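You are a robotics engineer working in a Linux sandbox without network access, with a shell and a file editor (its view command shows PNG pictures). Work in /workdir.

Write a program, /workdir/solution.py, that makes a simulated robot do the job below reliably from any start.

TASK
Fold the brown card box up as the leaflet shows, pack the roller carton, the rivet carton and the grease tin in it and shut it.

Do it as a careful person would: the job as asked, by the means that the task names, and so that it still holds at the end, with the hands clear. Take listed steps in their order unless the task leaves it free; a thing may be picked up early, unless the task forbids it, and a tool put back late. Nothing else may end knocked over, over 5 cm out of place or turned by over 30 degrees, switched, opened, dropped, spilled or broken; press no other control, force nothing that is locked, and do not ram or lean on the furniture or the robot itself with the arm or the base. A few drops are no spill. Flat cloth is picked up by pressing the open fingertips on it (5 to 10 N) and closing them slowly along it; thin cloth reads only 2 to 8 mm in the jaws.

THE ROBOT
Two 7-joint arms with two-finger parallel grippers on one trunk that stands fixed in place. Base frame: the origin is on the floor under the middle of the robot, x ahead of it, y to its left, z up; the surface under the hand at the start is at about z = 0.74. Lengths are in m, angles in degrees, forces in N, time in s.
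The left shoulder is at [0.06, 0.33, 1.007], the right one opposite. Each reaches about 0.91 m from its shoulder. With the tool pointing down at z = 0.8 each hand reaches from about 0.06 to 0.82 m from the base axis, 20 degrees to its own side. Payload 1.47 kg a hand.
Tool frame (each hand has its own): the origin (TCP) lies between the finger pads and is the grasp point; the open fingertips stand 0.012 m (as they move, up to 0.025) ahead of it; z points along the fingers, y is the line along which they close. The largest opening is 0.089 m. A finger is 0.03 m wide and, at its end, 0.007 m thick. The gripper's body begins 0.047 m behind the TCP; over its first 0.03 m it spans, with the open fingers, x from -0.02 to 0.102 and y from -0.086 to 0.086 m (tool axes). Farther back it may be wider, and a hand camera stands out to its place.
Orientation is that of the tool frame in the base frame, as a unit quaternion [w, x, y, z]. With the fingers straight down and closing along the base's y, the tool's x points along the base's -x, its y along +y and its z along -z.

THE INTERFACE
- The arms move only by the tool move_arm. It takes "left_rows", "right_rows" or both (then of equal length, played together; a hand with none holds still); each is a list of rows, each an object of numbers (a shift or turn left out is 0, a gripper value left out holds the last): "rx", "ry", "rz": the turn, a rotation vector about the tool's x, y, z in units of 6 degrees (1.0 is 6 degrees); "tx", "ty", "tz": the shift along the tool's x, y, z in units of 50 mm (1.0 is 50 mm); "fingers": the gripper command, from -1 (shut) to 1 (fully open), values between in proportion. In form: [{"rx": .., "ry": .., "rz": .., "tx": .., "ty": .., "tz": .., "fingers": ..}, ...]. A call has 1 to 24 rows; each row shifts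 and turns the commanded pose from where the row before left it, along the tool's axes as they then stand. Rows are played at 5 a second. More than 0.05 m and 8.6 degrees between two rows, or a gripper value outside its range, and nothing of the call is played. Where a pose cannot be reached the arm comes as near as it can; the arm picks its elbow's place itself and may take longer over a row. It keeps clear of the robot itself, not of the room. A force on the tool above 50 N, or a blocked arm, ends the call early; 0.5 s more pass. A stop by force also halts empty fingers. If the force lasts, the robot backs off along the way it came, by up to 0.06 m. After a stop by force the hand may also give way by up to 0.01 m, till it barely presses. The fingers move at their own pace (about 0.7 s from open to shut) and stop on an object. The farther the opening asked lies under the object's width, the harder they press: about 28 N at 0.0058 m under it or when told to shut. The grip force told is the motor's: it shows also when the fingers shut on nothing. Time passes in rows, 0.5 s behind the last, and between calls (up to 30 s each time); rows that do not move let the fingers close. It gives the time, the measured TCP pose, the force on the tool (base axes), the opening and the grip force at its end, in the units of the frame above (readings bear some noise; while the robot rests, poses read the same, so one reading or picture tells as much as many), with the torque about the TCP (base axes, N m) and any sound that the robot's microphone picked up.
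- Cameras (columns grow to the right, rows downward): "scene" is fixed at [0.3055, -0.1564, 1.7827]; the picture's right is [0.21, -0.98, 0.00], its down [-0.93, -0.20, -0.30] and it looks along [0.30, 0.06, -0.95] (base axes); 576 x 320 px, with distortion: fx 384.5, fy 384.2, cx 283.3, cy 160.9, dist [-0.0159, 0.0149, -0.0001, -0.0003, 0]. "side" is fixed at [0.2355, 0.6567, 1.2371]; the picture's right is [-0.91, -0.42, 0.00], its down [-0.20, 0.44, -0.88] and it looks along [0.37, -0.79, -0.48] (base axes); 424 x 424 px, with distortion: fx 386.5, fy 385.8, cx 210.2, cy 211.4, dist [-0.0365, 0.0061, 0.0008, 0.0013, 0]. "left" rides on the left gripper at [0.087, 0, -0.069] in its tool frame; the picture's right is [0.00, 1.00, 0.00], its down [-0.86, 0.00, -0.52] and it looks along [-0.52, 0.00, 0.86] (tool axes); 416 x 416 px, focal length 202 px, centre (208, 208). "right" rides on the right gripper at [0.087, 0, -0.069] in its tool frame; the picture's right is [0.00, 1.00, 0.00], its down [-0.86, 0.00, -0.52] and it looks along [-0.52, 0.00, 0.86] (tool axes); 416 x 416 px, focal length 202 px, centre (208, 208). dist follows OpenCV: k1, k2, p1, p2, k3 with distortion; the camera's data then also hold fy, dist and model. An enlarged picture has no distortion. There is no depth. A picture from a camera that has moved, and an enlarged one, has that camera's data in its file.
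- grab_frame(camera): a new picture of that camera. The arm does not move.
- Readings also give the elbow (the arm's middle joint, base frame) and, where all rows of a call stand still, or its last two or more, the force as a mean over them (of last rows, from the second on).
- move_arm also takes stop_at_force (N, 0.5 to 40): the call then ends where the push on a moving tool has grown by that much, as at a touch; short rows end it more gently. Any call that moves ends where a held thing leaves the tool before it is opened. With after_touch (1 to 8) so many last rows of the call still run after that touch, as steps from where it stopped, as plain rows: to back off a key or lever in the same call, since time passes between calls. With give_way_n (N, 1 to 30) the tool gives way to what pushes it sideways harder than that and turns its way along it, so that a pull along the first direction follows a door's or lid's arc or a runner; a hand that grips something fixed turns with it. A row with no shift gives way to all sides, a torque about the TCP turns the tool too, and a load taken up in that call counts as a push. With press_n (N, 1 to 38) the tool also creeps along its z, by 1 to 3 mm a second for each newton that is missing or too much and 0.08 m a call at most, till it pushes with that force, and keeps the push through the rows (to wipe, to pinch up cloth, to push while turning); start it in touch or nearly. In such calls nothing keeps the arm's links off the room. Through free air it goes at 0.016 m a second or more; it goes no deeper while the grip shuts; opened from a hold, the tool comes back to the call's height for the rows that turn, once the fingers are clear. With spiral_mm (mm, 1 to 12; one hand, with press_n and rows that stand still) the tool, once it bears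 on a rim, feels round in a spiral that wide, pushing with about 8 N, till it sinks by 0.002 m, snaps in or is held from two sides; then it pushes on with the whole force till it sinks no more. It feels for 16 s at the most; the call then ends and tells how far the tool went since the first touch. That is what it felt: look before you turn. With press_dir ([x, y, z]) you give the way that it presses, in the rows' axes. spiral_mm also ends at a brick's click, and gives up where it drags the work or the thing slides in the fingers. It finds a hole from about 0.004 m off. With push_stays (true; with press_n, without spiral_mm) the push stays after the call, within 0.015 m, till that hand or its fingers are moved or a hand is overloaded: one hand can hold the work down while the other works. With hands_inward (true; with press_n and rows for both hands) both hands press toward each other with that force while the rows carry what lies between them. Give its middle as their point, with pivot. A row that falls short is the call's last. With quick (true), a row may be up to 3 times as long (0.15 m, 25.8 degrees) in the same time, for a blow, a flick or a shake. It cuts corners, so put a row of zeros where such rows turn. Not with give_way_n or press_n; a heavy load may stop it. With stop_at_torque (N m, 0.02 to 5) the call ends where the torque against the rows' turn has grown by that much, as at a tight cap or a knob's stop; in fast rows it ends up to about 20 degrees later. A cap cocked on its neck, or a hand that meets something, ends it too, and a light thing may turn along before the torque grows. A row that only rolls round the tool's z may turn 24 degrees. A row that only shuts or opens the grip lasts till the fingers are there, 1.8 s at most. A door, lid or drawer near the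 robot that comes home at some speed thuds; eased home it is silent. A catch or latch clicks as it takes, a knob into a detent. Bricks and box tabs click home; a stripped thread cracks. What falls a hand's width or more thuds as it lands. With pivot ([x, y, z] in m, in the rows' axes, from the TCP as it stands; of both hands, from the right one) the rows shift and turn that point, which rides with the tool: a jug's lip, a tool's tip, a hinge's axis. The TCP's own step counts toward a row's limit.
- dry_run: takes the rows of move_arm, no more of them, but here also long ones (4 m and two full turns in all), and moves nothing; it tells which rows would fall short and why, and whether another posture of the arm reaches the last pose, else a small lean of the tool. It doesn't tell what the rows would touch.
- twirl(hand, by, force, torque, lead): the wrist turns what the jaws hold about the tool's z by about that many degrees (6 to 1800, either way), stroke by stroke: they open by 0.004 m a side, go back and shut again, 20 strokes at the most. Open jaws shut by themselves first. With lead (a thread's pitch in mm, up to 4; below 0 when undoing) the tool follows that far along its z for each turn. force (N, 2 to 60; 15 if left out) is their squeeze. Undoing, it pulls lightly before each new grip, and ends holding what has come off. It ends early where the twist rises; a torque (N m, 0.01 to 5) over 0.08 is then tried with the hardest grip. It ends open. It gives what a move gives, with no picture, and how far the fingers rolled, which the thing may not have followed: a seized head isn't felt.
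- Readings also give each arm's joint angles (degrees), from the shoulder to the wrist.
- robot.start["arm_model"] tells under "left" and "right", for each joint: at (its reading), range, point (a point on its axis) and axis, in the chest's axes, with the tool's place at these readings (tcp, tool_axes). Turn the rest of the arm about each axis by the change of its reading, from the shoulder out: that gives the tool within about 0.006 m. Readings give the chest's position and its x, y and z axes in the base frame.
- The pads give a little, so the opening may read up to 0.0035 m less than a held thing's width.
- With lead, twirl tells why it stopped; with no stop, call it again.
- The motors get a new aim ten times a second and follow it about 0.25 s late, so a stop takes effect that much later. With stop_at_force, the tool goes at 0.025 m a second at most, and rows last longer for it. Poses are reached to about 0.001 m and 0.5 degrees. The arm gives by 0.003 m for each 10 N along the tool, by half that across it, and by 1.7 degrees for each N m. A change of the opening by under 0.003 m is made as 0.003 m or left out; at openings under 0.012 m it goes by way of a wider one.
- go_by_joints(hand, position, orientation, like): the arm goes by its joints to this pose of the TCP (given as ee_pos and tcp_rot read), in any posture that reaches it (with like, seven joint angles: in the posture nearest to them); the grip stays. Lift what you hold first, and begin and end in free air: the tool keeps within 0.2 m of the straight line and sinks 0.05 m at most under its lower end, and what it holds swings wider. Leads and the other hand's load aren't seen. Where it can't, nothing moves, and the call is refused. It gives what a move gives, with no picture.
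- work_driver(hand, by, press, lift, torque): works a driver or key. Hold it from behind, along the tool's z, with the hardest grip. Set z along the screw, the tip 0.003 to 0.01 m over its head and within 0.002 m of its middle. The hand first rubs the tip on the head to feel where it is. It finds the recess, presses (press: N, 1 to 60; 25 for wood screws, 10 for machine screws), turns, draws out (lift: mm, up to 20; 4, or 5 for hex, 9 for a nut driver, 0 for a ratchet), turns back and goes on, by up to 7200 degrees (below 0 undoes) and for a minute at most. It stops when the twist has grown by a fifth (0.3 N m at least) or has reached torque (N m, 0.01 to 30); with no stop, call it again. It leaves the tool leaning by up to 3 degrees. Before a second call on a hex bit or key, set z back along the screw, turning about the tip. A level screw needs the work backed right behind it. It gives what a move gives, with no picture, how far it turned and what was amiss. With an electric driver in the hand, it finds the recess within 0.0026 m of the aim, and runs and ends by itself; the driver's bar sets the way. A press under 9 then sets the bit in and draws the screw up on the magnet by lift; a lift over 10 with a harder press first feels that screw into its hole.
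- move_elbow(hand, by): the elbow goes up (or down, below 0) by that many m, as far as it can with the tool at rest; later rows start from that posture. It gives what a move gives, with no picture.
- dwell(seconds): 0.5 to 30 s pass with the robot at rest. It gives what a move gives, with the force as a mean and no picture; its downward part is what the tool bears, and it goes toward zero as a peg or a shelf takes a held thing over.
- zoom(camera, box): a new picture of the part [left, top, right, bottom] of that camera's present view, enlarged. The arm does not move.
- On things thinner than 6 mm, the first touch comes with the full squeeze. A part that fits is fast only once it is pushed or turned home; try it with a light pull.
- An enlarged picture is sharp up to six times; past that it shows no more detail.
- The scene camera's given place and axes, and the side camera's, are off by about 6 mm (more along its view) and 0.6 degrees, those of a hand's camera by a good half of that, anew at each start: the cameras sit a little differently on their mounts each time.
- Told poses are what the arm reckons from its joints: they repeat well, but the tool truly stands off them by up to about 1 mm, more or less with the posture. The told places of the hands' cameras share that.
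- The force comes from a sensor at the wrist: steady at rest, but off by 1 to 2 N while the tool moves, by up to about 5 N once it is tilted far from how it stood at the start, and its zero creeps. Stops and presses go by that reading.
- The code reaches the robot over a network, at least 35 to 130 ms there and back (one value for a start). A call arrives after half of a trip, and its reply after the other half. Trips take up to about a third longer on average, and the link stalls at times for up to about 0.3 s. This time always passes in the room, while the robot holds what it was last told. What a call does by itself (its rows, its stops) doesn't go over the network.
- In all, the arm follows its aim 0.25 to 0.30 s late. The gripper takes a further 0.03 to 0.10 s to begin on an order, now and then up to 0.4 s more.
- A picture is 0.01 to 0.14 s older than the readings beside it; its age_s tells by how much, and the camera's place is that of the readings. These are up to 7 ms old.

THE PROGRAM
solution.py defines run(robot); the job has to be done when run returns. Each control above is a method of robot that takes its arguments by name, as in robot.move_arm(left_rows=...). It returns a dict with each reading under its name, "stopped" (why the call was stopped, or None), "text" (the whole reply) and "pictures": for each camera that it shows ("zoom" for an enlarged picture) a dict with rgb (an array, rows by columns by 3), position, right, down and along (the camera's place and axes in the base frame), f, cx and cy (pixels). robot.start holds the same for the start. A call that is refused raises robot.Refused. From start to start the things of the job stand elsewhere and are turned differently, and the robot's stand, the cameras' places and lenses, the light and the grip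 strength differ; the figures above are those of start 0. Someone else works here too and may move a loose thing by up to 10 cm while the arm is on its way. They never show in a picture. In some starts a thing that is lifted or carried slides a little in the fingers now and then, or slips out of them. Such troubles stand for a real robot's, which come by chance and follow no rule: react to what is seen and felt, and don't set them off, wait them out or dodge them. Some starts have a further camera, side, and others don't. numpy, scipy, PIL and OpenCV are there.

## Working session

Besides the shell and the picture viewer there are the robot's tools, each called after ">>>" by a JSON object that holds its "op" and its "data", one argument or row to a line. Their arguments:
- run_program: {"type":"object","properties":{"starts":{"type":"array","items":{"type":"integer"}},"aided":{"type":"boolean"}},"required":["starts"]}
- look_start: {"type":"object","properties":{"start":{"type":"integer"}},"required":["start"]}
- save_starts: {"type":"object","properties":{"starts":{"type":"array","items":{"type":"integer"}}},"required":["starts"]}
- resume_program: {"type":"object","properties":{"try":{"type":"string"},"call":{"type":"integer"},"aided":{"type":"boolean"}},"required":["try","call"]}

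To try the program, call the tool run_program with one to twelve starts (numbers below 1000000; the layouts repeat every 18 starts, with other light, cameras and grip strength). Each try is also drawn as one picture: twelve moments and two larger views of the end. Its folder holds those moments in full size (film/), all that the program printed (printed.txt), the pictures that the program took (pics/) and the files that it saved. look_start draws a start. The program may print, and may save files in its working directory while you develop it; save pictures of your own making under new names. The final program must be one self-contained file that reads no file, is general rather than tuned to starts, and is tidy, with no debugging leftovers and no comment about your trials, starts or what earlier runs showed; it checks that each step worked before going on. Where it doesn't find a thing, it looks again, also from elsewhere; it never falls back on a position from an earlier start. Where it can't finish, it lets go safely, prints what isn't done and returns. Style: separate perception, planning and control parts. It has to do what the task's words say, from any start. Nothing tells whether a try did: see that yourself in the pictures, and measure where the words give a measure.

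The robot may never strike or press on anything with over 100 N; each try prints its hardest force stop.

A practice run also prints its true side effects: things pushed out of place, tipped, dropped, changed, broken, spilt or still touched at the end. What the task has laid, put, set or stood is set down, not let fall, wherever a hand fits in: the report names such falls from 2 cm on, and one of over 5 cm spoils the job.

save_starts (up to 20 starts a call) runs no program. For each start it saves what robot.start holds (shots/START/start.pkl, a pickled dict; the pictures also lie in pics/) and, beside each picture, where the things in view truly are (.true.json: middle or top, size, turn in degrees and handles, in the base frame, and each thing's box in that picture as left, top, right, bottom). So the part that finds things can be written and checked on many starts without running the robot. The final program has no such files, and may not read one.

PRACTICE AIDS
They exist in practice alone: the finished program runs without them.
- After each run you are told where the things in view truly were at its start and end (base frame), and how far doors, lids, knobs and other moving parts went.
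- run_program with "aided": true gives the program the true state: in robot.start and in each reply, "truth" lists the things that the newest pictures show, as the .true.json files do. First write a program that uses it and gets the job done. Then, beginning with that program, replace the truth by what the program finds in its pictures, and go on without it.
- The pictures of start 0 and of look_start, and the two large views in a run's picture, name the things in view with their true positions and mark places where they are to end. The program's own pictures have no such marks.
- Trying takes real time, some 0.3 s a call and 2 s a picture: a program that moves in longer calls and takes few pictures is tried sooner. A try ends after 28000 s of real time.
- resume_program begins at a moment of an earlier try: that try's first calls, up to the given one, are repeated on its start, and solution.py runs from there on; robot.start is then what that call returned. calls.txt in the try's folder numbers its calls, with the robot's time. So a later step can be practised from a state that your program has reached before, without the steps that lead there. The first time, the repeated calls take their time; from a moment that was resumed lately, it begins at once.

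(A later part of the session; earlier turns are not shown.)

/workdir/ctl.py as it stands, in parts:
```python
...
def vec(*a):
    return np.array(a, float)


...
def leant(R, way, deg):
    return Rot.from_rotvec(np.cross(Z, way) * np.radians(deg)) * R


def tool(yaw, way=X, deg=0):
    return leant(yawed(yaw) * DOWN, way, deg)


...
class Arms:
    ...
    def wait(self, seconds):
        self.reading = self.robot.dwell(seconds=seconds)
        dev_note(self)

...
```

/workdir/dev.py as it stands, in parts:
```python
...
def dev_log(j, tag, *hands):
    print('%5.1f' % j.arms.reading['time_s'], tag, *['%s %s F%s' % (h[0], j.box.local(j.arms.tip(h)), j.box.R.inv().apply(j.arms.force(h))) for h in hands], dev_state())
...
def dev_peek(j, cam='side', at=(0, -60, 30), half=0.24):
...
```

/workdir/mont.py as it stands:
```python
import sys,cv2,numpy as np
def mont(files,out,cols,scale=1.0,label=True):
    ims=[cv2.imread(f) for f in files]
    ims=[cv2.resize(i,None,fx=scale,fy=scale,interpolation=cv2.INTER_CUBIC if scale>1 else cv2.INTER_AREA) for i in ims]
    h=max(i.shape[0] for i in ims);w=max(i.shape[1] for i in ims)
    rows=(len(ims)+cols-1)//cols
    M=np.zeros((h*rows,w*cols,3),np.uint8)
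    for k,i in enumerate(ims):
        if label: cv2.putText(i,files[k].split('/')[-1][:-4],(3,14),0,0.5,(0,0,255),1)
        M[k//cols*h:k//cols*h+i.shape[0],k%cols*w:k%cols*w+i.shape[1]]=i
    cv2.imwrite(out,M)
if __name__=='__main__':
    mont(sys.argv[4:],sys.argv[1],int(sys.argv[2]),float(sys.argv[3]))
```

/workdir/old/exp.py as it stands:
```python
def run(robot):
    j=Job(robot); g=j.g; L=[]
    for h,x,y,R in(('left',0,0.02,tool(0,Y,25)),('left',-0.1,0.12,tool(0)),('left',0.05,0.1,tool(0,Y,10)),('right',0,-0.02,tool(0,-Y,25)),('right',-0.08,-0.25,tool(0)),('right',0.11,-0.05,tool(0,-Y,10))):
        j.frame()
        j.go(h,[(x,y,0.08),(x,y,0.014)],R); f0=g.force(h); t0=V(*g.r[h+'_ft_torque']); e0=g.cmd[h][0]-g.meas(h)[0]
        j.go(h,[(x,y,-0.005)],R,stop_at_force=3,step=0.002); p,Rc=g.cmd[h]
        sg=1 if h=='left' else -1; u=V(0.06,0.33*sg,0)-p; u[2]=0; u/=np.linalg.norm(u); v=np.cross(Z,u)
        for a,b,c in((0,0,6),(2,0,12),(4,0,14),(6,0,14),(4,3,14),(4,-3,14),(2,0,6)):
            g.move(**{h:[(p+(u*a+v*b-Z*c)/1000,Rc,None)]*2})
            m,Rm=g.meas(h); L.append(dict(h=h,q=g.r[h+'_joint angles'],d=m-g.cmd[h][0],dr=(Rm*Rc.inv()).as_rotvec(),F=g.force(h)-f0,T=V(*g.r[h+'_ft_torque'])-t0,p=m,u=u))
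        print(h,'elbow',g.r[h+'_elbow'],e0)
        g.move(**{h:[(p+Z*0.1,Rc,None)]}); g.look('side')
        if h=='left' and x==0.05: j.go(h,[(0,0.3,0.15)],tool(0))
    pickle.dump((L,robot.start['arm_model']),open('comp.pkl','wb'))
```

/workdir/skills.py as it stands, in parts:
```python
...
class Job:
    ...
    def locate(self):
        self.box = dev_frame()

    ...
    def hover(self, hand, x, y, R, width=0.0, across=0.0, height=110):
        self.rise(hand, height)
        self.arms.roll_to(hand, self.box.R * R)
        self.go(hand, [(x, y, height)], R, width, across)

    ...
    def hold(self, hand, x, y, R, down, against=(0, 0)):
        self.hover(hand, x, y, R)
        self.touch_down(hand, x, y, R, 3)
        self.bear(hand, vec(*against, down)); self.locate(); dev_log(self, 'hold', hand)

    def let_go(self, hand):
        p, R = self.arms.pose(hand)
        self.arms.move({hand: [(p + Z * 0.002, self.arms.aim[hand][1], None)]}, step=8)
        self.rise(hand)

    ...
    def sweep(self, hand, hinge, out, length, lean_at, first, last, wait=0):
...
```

```bash
cd /workdir && cat runs/010*/printed.txt | cut -c1-250 | tail -16; ls runs/022*/pics | tail -12; python3 mont.py v/m.png 3 1.0 $(ls runs/022*/pics/*zoom.png | tail -6 | head -3)
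```

```text
   rest t=52.8 box [0.605, -0.061, 0.741] -175.0 0 {'rs': 60.1}
peak r [-70.8   0.2  38.2] F [-2.1 -0.2  0.4]  t=59.5 box [0.605, -0.061, 0.741] -175.0 0 {'rs': 114.5}
   rest t=62.4 box [0.605, -0.061, 0.741] -175.0 0 {'rs': 62.4}
peak r [-70.7   0.5  37.7] F [-2.6  0.4  0.2]  t=69.0 box [0.605, -0.061, 0.741] -175.0 0 {'rs': 114.7}
 waited r [-70.6   0.4  37.7] F [-2.2  0.5  0.2]  t=94.7 box [0.604, -0.061, 0.741] -175.0 0 {'rs': 114.9}
   rest t=97.5 box [0.604, -0.061, 0.741] -175.0 0 {'rs': 67.7}
peak r [-57.9   0.3  29.4] F [-4.1 -1.   3. ]  t=104.2 box [0.604, -0.061, 0.741] -175.0 0 {'rs': 134.6}
   rest t=107.0 box [0.604, -0.061, 0.741] -175.0 0 {'rs': 72.8, 'rbe': -1.0, 'rfe': -1.0}
peak r [-51.9   0.2  23.4] F [-12.6  -3.7  15.8]  t=113.7 box [0.604, -0.061, 0.741] -175.0 0 {'rs': 145.5, 'rbe': -21.7, 'rfe': -21.7}
   rest t=116.6 box [0.604, -0.061, 0.741] -175.0 0 {'rs': 79.0, 'rbe': -10.2, 'rfe': -10.2}
peak r [-48.9   0.3  18. ] F [-13.7  -3.9  20. ]  t=123.3 box [0.604, -0.061, 0.741] -175.0 0 {'rs': 155.1, 'rfe': -54.4, 'rbe': -54.3}
   rest t=126.3 box [0.604, -0.061, 0.741] -175.0 0 {'rs': 85.2, 'rbe': -35.1, 'rfe': -35.2}
peak r [-47.4   0.3  14.5] F [-15.2  -6.1  24.5]  t=133.0 box [0.604, -0.061, 0.741] -175.0 0 {'rs': 161.3, 'rfe': -78.5, 'rbe': -78.5}
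 waited r [-46.9   0.6  14.5] F [-14.8  -5.7  24.9]  t=143.6 box [0.605, -0.061, 0.741] -175.0 0 {'rs': 161.4, 'rfe': -78.9, 'rbe': -78.8}
   rest t=146.4 box [0.605, -0.061, 0.741] -175.0 0 {'rs': 96.4, 'rbe': -45.0, 'rfe': -45.0}
later t=177.0 box [0.604, -0.061, 0.741] -175.0 0 {'rs': 96.4, 'rbe': -45.0, 'rfe': -45.0}
156_zoom.json
156_zoom.png
158_zoom.json
158_zoom.png
160_zoom.json
160_zoom.png
162_zoom.json
162_zoom.png
164_zoom.json
164_zoom.png
169_zoom.json
169_zoom.png
```

View /workdir/v/m.png

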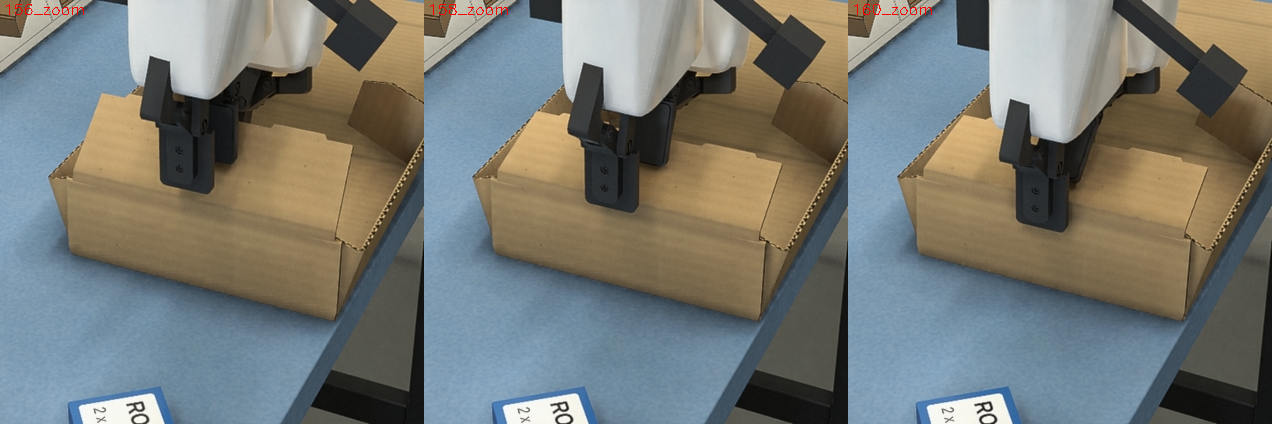

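```bash
cd /workdir; ls; cat ctl.py
```

```text
__pycache__
ctl.py
dev.py
exp.py
fitc.py
geo.py
lay.py
mk.sh
mont.py
old
ortho.py
pics
runs
shots
show.py
skills.py
solution.py
start0
table.py
v
import numpy as np, cv2
from scipy.spatial.transform import Rotation as Rot

TABLE_Z = 0.74
X, Y, Z = np.eye(3)
DOWN = Rot.from_matrix(np.diag([-1., 1, -1]))
SHOULDER = {'left': np.array([0.06, 0.33, 1.007]), 'right': np.array([0.06, -0.33, 1.007])}
SIGN = {'left': 1, 'right': -1}
OTHER = {'left': 'right', 'right': 'left'}
OPEN = 88.9
FINGERS = np.array([(a * x, b * y, z) for x, y, z in ((12.5, 6, 0), (15.5, 6, -4), (8, 12.5, -8)) for a in (1, -1) for b in (1, -1)])


class Trouble(Exception):
    pass


def vec(*a):
    return np.array(a, float)


def unit(a):
    return a / np.linalg.norm(a)


def sind(a):
    return np.sin(np.radians(a))


def cosd(a):
    return np.cos(np.radians(a))


def wrap(a, period=360):
    return (a + period / 2) % period - period / 2


def yawed(deg):
    return Rot.from_euler('z', deg, degrees=True)


def leant(R, way, deg):
    return Rot.from_rotvec(np.cross(Z, way) * np.radians(deg)) * R


def tool(yaw, way=X, deg=0):
    return leant(yawed(yaw) * DOWN, way, deg)


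def tip_ahead(width):
    swing = 35.465 - (OPEN - width) / 2
    return np.sqrt(55 ** 2 - swing ** 2) - 29.9


def lowest(R):
    return R.apply(FINGERS)[:, 2].min()


class Frame:
    def __init__(self, x, y, yaw):
        self.origin, self.yaw, self.R = vec(x, y, TABLE_Z), yaw, yawed(yaw)

    def world(self, p):
        return self.origin + self.R.apply(np.asarray(p, float)) / 1000

    def local(self, p):
        return self.R.inv().apply(p - self.origin) * 1000

    def pose(self, tip, R, width=0.0, across=0.0):
        return self.world(np.asarray(tip, float) - R.apply([0, across, tip_ahead(width)])), self.R * R, width


class Arms:
    def __init__(self, robot):
        self.robot, self.reading, self.aim = robot, robot.start, {}
        self.elbow_y = 0
        for hand in SHOULDER:
            self.sync(hand)

    def pose(self, hand):
        w, x, y, z = self.reading[hand + '_tcp_rot']
        return np.array(self.reading[hand + '_ee_pos']), Rot.from_quat([x, y, z, w])

    def sync(self, hand):
        self.aim[hand] = self.pose(hand)

    def force(self, hand):
        return np.array(self.reading[hand + '_contact_force'])

    def width(self, hand):
        return self.reading[hand + '_grip_width'] * 1000

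    def tip(self, hand, across=0.0):
        p, R = self.pose(hand)
        return p + R.apply([0, across, tip_ahead(self.width(hand))]) / 1000

    def give(self, hand, force):
        out = SHOULDER[hand] - self.pose(hand)[0]
        reach = np.hypot(*out[:2])
        u = vec(*out[:2], 0) / reach
        axes = np.array([u, np.cross(Z, u), Z])
        soft = np.array([[0.42, 0, -0.29], [0, 1.75 * reach, 0], [-0.29, 0, 1.27 * reach]]) / 1000
        return axes.T @ soft @ axes @ force

    def _rows(self, hand, poses):
        (p0, R0), rows = self.aim[hand], []
        for p, R, width in poses:
            shift, turn = R0.inv().apply(p - p0) / 0.05, np.degrees((R0.inv() * R).as_rotvec()) / 6
            row = dict(zip(('tx', 'ty', 'tz', 'rx', 'ry', 'rz'), map(float, (*shift, *turn))))
            if width is not None:
                row['fingers'] = float(np.clip(2 * width / OPEN - 1, -1, 1))
            rows.append(row)
            p0, R0 = p, R
        return rows

    def _divide(self, paths, step, turn):
        at, out = {h: self.aim[h] for h in paths}, {h: [] for h in paths}
        for i in range(max(map(len, paths.values()))):
            to = {h: path[min(i, len(path) - 1)] for h, path in paths.items()}
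            spin = {h: (at[h][1].inv() * to[h][1]).as_rotvec() for h in paths}
            n = max(max(np.linalg.norm(to[h][0] - at[h][0]) * 1000 / step, np.degrees(np.linalg.norm(spin[h])) / turn) for h in paths)
            n = max(1, int(np.ceil(n - 1e-6)))
            for h in paths:
                p, R = at[h]
                out[h] += [(p + (to[h][0] - p) * k / n, R * Rot.from_rotvec(spin[h] * k / n), to[h][2]) for k in range(1, n + 1)]
                at[h] = to[h][:2]
        return out

    def move(self, paths, step=40, turn=8, **options):
        paths = self._divide(paths, step, turn)
        for i in range(0, len(next(iter(paths.values()))), 24):
            part = {h: path[i:i + 24] for h, path in paths.items()}
            self.reading = self.robot.move_arm(**{h + '_rows': self._rows(h, part[h]) for h in part}, **options)
            dev_note(self)
            for h in part:
                self.aim[h] = part[h][-1][:2]
                if self.reading['stopped'] or 'press_n' in options:
                    self.sync(h)
            if self.reading['stopped']:
                return self.reading['stopped']
        return None

    def shift(self, hand, by, width=None, **options):
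        p, R = self.aim[hand]
        return self.move({hand: [(p + by, R, width)]}, **options)

    def wait(self, seconds):
        self.reading = self.robot.dwell(seconds=seconds)
        dev_note(self)

    def roll_to(self, hand, R):
        p, R0 = self.aim[hand]
        x = R0.inv().apply(R.apply(X))
        roll, joint = np.degrees(np.arctan2(x[1], x[0])), self.reading[hand + '_joint angles'][6]
        roll = min((roll, roll - 360, roll + 360), key=lambda r: abs(joint - SIGN[hand] * r))
        if abs(roll) > 30:
            n = int(np.ceil(abs(roll) / 23))
            self.move({hand: [(p, R0 * yawed(roll * k / n), None) for k in range(1, n + 1)]}, turn=24)
```

```bash
cd /workdir; cat dev.py skills.py exp.py mk.sh
```

```text
np.set_printoptions(precision=1, suppress=True, linewidth=200)
TRUTH = {}
def dev_truth(r):
    t = r.get('truth')
    if t is None: return
    if isinstance(t, dict): t = t.get('things', [])
    for x in t: TRUTH[x['name'].replace('brown card box ', '')] = dict(x, t=r.get('time_s'))
    TRUTH['seen'] = [x['name'].replace('brown card box ', '') for x in t]
def dev_note(a):
    r = a.reading; dev_truth(r)
    extra = [l for l in r['text'].split('\n') if not l.startswith(('time_s', 'left_', 'right_', 'chest')) and not any(k in l for k in ('joints allow', 'as much as was asked', 'stops so far', 'hardest press'))]
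    if extra: print('   >>', r['time_s'], ' | '.join(extra)[:200])
    e = r['right_elbow']
    if e[1] < min(a.elbow_y - 0.02, -0.44): a.elbow_y = e[1]; print('   elbow', r['time_s'], e)
SHORT = {'right side': 'near', 'left side': 'far', 'right front ear': 'nfe', 'left front ear': 'ffe', 'right back ear': 'nbe', 'left back ear': 'fbe', 'front wall': 'fw', 'wall top': 'wt', 'inner wall': 'iw', 'back wall': 'bw', 'lid': 'lid', 'lid flap': 'flap', 'right lid wing': 'nw', 'left lid wing': 'fwing'}
def dev_state():
    b = TRUTH.get('brown card box')
    if b is None: return ''
    return 'box %.0f %.0f %.0f y%.0f t%d ' % (*(np.array(b['centre']) * 1000 - [0, 0, 740]), wrap(b['yaw'] + 180), b['tilt']) + ' '.join('%s%.0f' % (SHORT[k], TRUTH[k]['now']) for k in SHORT if k in TRUTH['seen'] and abs(TRUTH[k]['now']) > 1.5)
def dev_log(j, tag, *hands):
    print('%5.1f' % j.arms.reading['time_s'], tag, *['%s %s F%s' % (h[0], j.box.local(j.arms.tip(h)), j.box.R.inv().apply(j.arms.force(h))) for h in hands], dev_state())
def dev_frame():
    b = TRUTH['brown card box']; return Frame(b['centre'][0], b['centre'][1], wrap(b['yaw'] + 180))
def dev_peek(j, cam='side', at=(0, -60, 30), half=0.24):
    if not hasattr(j, 'cams'): j.cams = {}
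    if cam not in j.cams:
        g = j.robot.grab_frame(camera=cam); dev_truth(g); j.cams[cam] = g['pictures'][cam]
    c = j.cams[cam]; d = dev_frame().world(at) - c['position']; z = d @ c['along']
    u = c['cx'] + c['f'] * (d @ c['right']) / z; v = c['cy'] + c['f'] * (d @ c['down']) / z; k = c['f'] * half / z
    H, W = c['rgb'].shape[:2]
    dev_truth(j.robot.zoom(camera=cam, box=[float(a) for a in (max(0, u - k * W / H), max(0, v - k), min(W, u + k * W / H), min(H, v + k))]))
def behind(root, out, angle, length, R, shape, clear=0, depth=13):
    along = np.cross(out, Z)
    spoke, outside = out * cosd(angle) + Z * sind(angle), out * sind(angle) - Z * cosd(angle)
    face, up = root + 1.5 * outside, R.apply(-Z)
    up = unit(up - along * (up @ along))
    if up @ outside < 0 and angle < 200:
        flank = unit(out - up * (out @ up))
        tip = face + spoke * length - up * (depth + (shape @ up).min()) - flank * (shape @ flank).min()
    else:
        tip = face + spoke * (length - depth) - shape[np.argmin(shape @ outside)]
        tip -= along * ((tip - root) @ along)
    tip += out * clear
    tip[2] = max(tip[2], 2 - shape[:, 2].min())
    return tip


class Job:
    def __init__(self, robot):
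        self.robot, self.arms = robot, Arms(robot)
        dev_truth(robot.start); dev_peek(self); self.locate()

    def locate(self):
        self.box = dev_frame()

    def go(self, hand, tips, R, width=0.0, across=0.0, **options):
        return self.arms.move({hand: [self.box.pose(p, R, width, across) for p in tips]}, **options)

    def at(self, hand, across=0.0):
        return self.box.local(self.arms.tip(hand, across))

    def felt(self, hand):
        return self.box.R.inv().apply(self.arms.force(hand))

    def rise(self, hand, height=110):
        gap = height - self.at(hand)[2]
        if gap > 2:
            self.arms.shift(hand, Z * gap / 1000)

    def hover(self, hand, x, y, R, width=0.0, across=0.0, height=110):
        self.rise(hand, height)
        self.arms.roll_to(hand, self.box.R * R)
        self.go(hand, [(x, y, height)], R, width, across)

    def park(self, hand, y=200):
        self.rise(hand, 130)
        self.arms.move({hand: [(self.box.pose((0, y * SIGN[hand], 150), DOWN)[0], self.arms.aim[hand][1], None)]})

    def touch_down(self, hand, x, y, R, z, width=0.0, across=0.0):
        z -= lowest(R)
        self.go(hand, [(x, y, z + 9)], R, width, across)
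        if not self.go(hand, [(x, y, z - 9)], R, width, across, stop_at_force=2.5, step=2):
            raise Trouble('felt nothing under the %s hand' % hand)

    def bear(self, hand, force):
        self.arms.shift(hand, -self.arms.give(hand, self.box.R.apply(force)), step=5)

    def hold(self, hand, x, y, R, down, against=(0, 0)):
        self.hover(hand, x, y, R)
        self.touch_down(hand, x, y, R, 3)
        self.bear(hand, vec(*against, down)); self.locate(); dev_log(self, 'hold', hand)

    def let_go(self, hand):
        p, R = self.arms.pose(hand)
        self.arms.move({hand: [(p + Z * 0.002, self.arms.aim[hand][1], None)]}, step=8)
        self.rise(hand)

    def reach_edge(self, hand, edge, out, R, overhang):
        across = 7 * np.sign(R.apply(Y) @ -out)
        start = edge + out * 7
        if overhang:
            slope = R.apply(-Z) / R.apply(-Z)[2]
            across = 12.5 * np.sign(across)
            start = start - slope * 14
            self.hover(hand, *(start + slope * 40)[:2], R, 0, across)
            self.go(hand, [start + slope * 40 + out * 3, start], R, 0, across)
        else:
            self.hover(hand, *start[:2], R, 0, across)
            self.touch_down(hand, *start[:2], R, 0, 0, across)

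    def lift_edge(self, hand, hinge, out, radius, push, overhang, stages=(0, 20, 40, 58)):
        if not overhang:
            self.bear(hand, 5 * Z + 2 * out)
        self.arms.shift(hand, self.box.R.apply(-out) * 0.007, step=3)
        spoke = lambda a: out * cosd(a) + Z * sind(a)
        def pressing(path, angle):
            way = self.arms.aim[hand][1].inv().apply(self.box.R.apply(-spoke(angle)))
            self.arms.move({hand: path}, press_n=push, press_dir=[float(a) for a in way])
        pressing([self.arms.aim[hand] + (None,)] * 4, 0); dev_log(self, ' pre', hand, OTHER[hand])
        for a0, a1 in zip(stages, stages[1:]):
            p, aim = self.arms.aim[hand]
            n = min(24, int(np.radians(a1 - a0) * radius / 1.2) + 1)
            pressing([(p + self.box.R.apply(spoke(a) - spoke(a0)) * radius / 1000, aim, None) for a in np.linspace(a0, a1, n + 1)[1:]], a0 * 1.1)
            self.locate(); dev_log(self, ' lift%d' % a1, hand, OTHER[hand])
            if self.felt(hand) @ spoke(a1) < 0.3 * push: raise Trouble('slipped')
        self.arms.shift(hand, self.box.R.apply(out * 0.7 * radius + Z * 5) / 1000, step=8)
        self.arms.sync(hand); self.locate(); dev_log(self, 'lifted')

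    def sweep(self, hand, hinge, out, length, lean_at, first, last, wait=0):
        def pose(angle, clear=0):
            R = lean_at(angle)
            return self.box.pose(behind(hinge + 1.5 * Z, out, angle, length, R, R.apply(FINGERS), clear), R)
        p, R, w = pose(first, 8)
        self.arms.move({hand: [(p + Z * 0.03, R, w), (p, R, w)]}, step=20)
        self.arms.move({hand: [pose(a) for a in np.linspace(first + 8, last, int((last - first) / 7) + 1)]}, step=8)
        dev_log(self, 'swept', hand)
        if wait:
            self.arms.wait(wait)
        back = [pose(a) for a in np.linspace(last, 65, 7)[1:]] + [pose(65, 8)]
        self.arms.move({hand: back + [(back[-1][0] + Z * 0.06,) + back[-1][1:]]}, step=20)
        self.locate(); dev_log(self, 'rest')

    def drag(self, goal):
        spots = {'left': (0, 40), 'right': (0, -200)}
        R = {'left': tool(-90, Y, 15), 'right': tool(90, -Y, 5)}
        for h in spots:
            self.hover(h, *spots[h], R[h])
        for h in spots:
            self.touch_down(h, *spots[h], R[h], 3)
        z = {h: self.at(h)[2] - 6 for h in spots}
        end = Frame(*(self.box.origin + (goal.origin - self.box.origin) * 1.3)[:2], self.box.yaw + (goal.yaw - self.box.yaw) * 1.3)
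        self.arms.move({h: [self.box.pose((*spots[h], z[h]), R[h])] + [end.pose((*spots[h], z[h]), R[h])] for h in spots}, step=5)
        dev_log(self, 'dragged', *spots)
        self.arms.move({h: [end.pose((*spots[h], 10), R[h]), end.pose((*spots[h], 110), R[h])] for h in spots})
        self.locate(); dev_log(self, 'up')

    def fold_far_side(self):
        hand, holder, y = 'right', 'left', -25
        R = tool(90, -Y, 10)
        hinge = vec(86.6, y, 0)
        self.reach_edge(hand, hinge + 53 * X, X, leant(R, -X, 3), False)
        self.hold(holder, 0, y, tool(-90, Y, 25), 28, (-8, 0))
        self.lift_edge(hand, hinge, X, 53, 14, False)
        self.sweep(hand, hinge, X, 53, lambda a: R, 20, 136, wait=25)
        self.let_go(holder); self.locate()

    def fold_near_side(self):
        hand, holder, y = 'right', 'left', -25
        R = tool(90, -Y, 10)
        hinge = vec(-86.6, y, 0)
        self.park(holder, 130)
        self.reach_edge(hand, hinge - 53 * X, -X, leant(R, -X, 25), True)
        self.hold(holder, 0, y, tool(-90, Y, 25), 22, (3, 0))
        self.lift_edge(hand, hinge, -X, 53, 6, True)
        self.sweep(hand, hinge, -X, 53, lambda a: leant(R, -X, 15), 20, 136, wait=25)
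        self.let_go(holder); dev_peek(self); self.locate(); dev_log(self, 'sides')

    def fold_ear(self, hand, sx, sy, R, last=148, side=82, z=18, r=38):
        root, shape = vec(sx * (86.6 + z * cosd(side)), sy * 88.3, z), R.apply(FINGERS)
        def tip(a, clear=0):
            spoke, outside = vec(-sx * sind(a), sy * cosd(a), 0), vec(sx * cosd(a), sy * sind(a), 0)
            return root + spoke * r + outside * (1.5 + clear - (shape @ outside).min()) + Z * r * sind(a) * cosd(side)
        self.hover(hand, *tip(0, 16)[:2], R, height=85)
        self.go(hand, [tip(0, 16)], R, step=20)
        self.go(hand, [tip(a) for a in np.linspace(0, last, 18)], R, step=15); dev_log(self, 'ear', hand)
        self.go(hand, [tip(a) for a in np.linspace(last, 75, 7)[1:]] + [tip(75, 8), tip(75, 8) + Z * 65], R, step=20); dev_log(self, 'rest')

    def fold_ears(self, hand):
        sy, holder = SIGN[hand], OTHER[hand]
        self.park(hand, 160)
        self.hold(holder, 0, -sy * 45, tool(90 * sy, -Y * sy, 22), 14)
        for sx in (1, -1):
            self.fold_ear(hand, sx, sy, tool(-90 * sy))
        self.park(hand, 160); self.let_go(holder); self.locate()

    def raise_front(self, x=46):
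        hand, holder = 'left', 'right'
        R = tool(0)
        self.park(holder, 130)
        self.reach_edge(hand, vec(x, 203.8, 0), Y, leant(R, -Y, 3), False)
        self.hold(holder, x * 0.8, -35, tool(90, -Y, 25), 28, (0, -8))
        self.lift_edge(hand, vec(x, 148, 0), Y, 56, 14, False)
        dev_peek(self, at=(0, 60, 30), half=0.15); dev_log(self, 'raised', hand)

    def roll_front(self, x=46):
        hand = 'left'
        finger = FINGERS * [1, 1, 1]; finger[:, 1] = np.minimum(finger[:, 1], 0)
        def pose(wall, curl, depth=15, clear=0):
            spoke = lambda a: Y * cosd(a) + Z * sind(a)
            R = tool(0, Y, np.interp(wall, [10, 50], [15, 0]))
            root = vec(x * np.interp(wall, [20, 70], [1, 0]), 91.7, 1.5) + 52.9 * spoke(wall) + 6.6 * spoke(wall + curl / 2)
            tip = behind(root, Y, wall + curl, 50, R, R.apply(finger), clear, depth)
            width = 0 if wall < 60 else max(0, 93.2 + np.interp(curl, [95, 118], [12, 0]) - tip[1])
            return self.box.pose(tip, R, width, -width / 2)
        p, R, w = pose(0, 22, 16, 11)
        self.arms.move({hand: [(p + Z * 0.03, R, w), (p, R, w)]}, step=20)
        for part in ([(3, 38, 30), (12, 45, 30)], [(20, 52, 30), (32, 52, 30), (48, 45, 30)], [(64, 38, 30), (78, 35, 28), (91, 40, 24)], [(91, 55, 17), (91, 70), (91, 85)], [(90, 100), (90, 110), (90, 120)], [(90, 130), (90, 140), (90, 150)], [(90, 160), (90, 170), (90, 180)]):
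            self.arms.move({hand: [pose(*a) for a in part]}, step=5); dev_log(self, 'roll%d,%d w%.0f' % (*part[-1][:2], self.arms.width(hand)), hand)
            dev_peek(self, at=(0, 60, 30), half=0.13)
        self.arms.shift(hand, 0 * Z, 0); dev_log(self, 'pinch w%.1f' % self.arms.width(hand), hand)
        self.arms.shift(hand, 0 * Z, 30); self.rise(hand); dev_peek(self, at=(0, 60, 30), half=0.13); dev_log(self, 'front', hand)
def run(robot):
    j=Job(robot)
    j.roll_front()
cat ctl.py dev.py skills.py exp.py > solution.py; python3 -m py_compile solution.py
```

```bash
cd /workdir; ls runs runs/022_start0 runs/022_start0/pics v | head -120; cat runs/022_start0/printed.txt | cut -c1-220 | tail -30; cat runs/019_start0/printed.txt | cut -c1-200 | tail -40
```

```text
runs:
002_start0
003_start0
004_start0
005_start0
006_start0
007_start0
008_start0
009_start0
010_start0
011_start0
012_start0
013_start0
014_start0
015_start0
016_start0
017_start0
018_start0
019_start0
020_start0
021_start0
022_start0

runs/022_start0:
calls.txt
film
film.png
pics
printed.txt
solution.py

runs/022_start0/pics:
147_side.json
147_side.png
148_zoom.json
148_zoom.png
151_zoom.json
151_zoom.png
154_zoom.json
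154_zoom.png
156_zoom.json
156_zoom.png
158_zoom.json
158_zoom.png
160_zoom.json
160_zoom.png
162_zoom.json
162_zoom.png
164_zoom.json
164_zoom.png
169_zoom.json
169_zoom.png

v:
a.png
b.png
m.png
270.5 roll12,45 w0 l [ 45.6 181.9  24.5] F[ 0.5  1.9 -0.3] box 517 -59 1 y1 t0 near77 far75 nfe77 ffe76 nbe74 fbe73 fw11 wt8 iw41
274.5 roll48,45 w0 l [ 21.2 143.1  59.8] F[1.5 3.7 1.7] box 517 -59 1 y1 t0 near77 far75 nfe77 ffe76 nbe74 fbe73 fw44 wt11 iw47
277.8 roll91,40 w26 l [-0.8 91.2 81.1] F[-0.6  2.   0.8] box 517 -59 1 y1 t0 near75 far73 nfe95 ffe95 nbe74 fbe73 fw92 wt7 iw36
279.9 roll91,85 w49 l [ 0.4 78.7 67.7] F[-0.1 -0.5  5.8] box 517 -59 1 y1 t0 near75 far74 nfe99 ffe101 nbe74 fbe73 fw92 wt12 iw57
282.0 roll90,120 w41 l [ 1.6 74.6 46.6] F[0.5 4.3 9.3] box 517 -59 1 y1 t0 near75 far74 nfe108 ffe106 nbe74 fbe73 fw94 wt11 iw61
   >> 283.8 stopped in row 4 (left hand): the held thing left the tool; the commanded pose is now the measured one
283.8 roll90,150 w33 l [ 2.3 76.2 40.7] F[-0.5  2.8  4.5] box 517 -60 1 y1 t0 near73 far68 nfe128 ffe119 nbe74 fbe73 fw98 wt9 iw52
285.7 roll90,180 w33 l [ 3.2 78.1 35.2] F[-1.6 -3.3 26.6] box 517 -61 1 y1 t0 near72 far69 nfe112 ffe116 nbe74 fbe73 fw96 wt9 iw64
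286.7 pinch w33.2 l [ 3.2 78.6 34.8] F[-1.3 -3.  26.1] box 517 -61 1 y1 t0 near72 far69 nfe112 ffe116 nbe74 fbe73 fw95 wt9 iw65
   >> 289.4 stopped in row 1 (left hand): the held thing left the tool; the commanded pose is now the measured one
290.4 front l [  3.2  77.9 107.6] F[0.5 0.9 0. ] box 518 -63 1 y1 t0 near72 far70 nfe80 ffe78 nbe74 fbe73 fw57 iw34
169.2 hold r [  0.4 -45.1   7.9] F[-1.   0.6 15.1] box 517 -59 1 y1 t0 near80 far78
178.9 ear l [54.8 63.9 20.3] F[-0.3  0.9  0.8] box 517 -59 1 y1 t0 near80 far76 ffe145
181.9 rest box 517 -59 1 y1 t0 near80 far75 ffe76
191.0 ear l [-55.   64.2  19.5] F[1.1 0.7 0.6] box 517 -59 1 y1 t0 near78 far75 nfe146 ffe76
193.9 rest box 517 -59 1 y1 t0 near77 far75 nfe77 ffe76
206.2 hold l [ 0.2 44.5  8.1] F[-0.3 -0.2 14.1] box 517 -59 1 y1 t0 near77 far75 nfe77 ffe76
213.9 ear r [ 54.9 -64.   20.7] F[-0.1 -0.1 -0.2] box 517 -59 1 y1 t0 near77 far77 nfe77 ffe76 fbe145
216.8 rest box 517 -59 1 y1 t0 near77 far75 nfe77 ffe76 fbe73
224.4 ear r [-55.2 -63.9  20. ] F[ 0.3  0.2 -0.2] box 517 -59 1 y1 t0 near80 far75 nfe77 ffe76 nbe146 fbe73
227.3 rest box 517 -59 1 y1 t0 near77 far75 nfe77 ffe76 nbe74 fbe73
245.9 hold r [ -0.4 -34.1   8.2] F[-0.7 -1.4 22.1] box 517 -59 1 y1 t0 near77 far75 nfe77 ffe76 nbe74 fbe73
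249.4  pre l [  1.1 190.7  17.2] F[0.1 0.1 0.5] r [ -0.3 -34.1   8.2] F[-0.6 -1.2 22.2] box 517 -59 1 y1 t0 near77 far75 nfe77 ffe76 nbe74 fbe73
254.3  lift13 l [  0.8 119.7  41.6] F[0.5 0.2 0.2] r [ -0.3 -34.    8.2] F[-0.5 -1.2 22. ] box 517 -59 1 y1 t0 near77 far75 nfe77 ffe76 nbe74 fbe73
Traceback (most recent call last):
  File "solution.py", line 361, in run
    j.fold_ears('left'); dev_peek(j); j.fold_ears('right'); dev_peek(j); j.raise_front()
                                                                         ~~~~~~~~~~~~~^^
  File "solution.py", line 357, in raise_front
    self.lift_edge(hand, hinge, Y, 109, 8, False, (0, 13, 26, 39, 52))
    ~~~~~~~~~~~~~~^^^^^^^^^^^^^^^^^^^^^^^^^^^^^^^^^^^^^^^^^^^^^^^^^^^^
  File "solution.py", line 267, in lift_edge
    if self.felt(hand) @ spoke(a1) < 0.3 * push: raise Trouble('slipped')
                                                 ^^^^^^^^^^^^^^^^^^^^^^^^
<run_path>.Trouble: slipped
```

View /workdir/runs/022_start0/film.png

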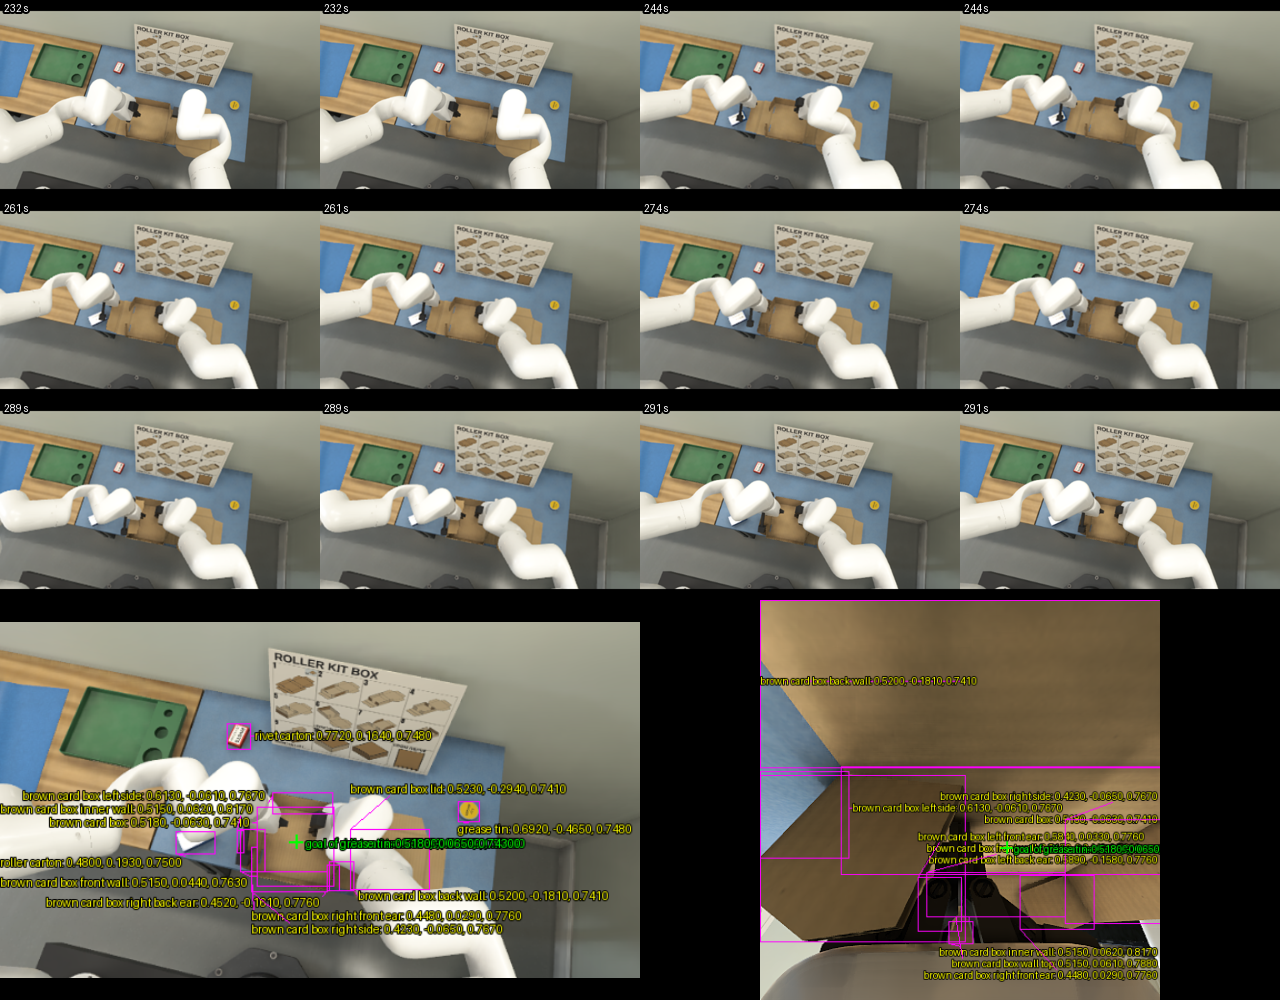

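```bash
cd /workdir
cat > exp.py <<'E'
def run(robot):
    j=Job(robot)
    hand, holder, y = 'right', 'left', -25
    R = tool(90, -Y, 10)
    hinge = vec(-86.6, y, 0)
    j.hover(hand, -125, y, leant(R, -X, 15))
    j.hold(holder, 0, y, tool(-90, Y, 25), 22, (3, 0))
    for last, w in ((136, 30), (136, 30), (136, 30), (142, 30), (148, 30), (153, 30)):
        print('---', last)
        j.sweep(hand, hinge, -X, 53, lambda a: leant(R, -X, 15), 68, last, wait=w)
    j.arms.wait(30); dev_log(j, 'later')
    j.let_go(holder); dev_peek(j); j.locate(); dev_log(j, 'sides')
E
sh mk.sh
```

```text
(no output)
```

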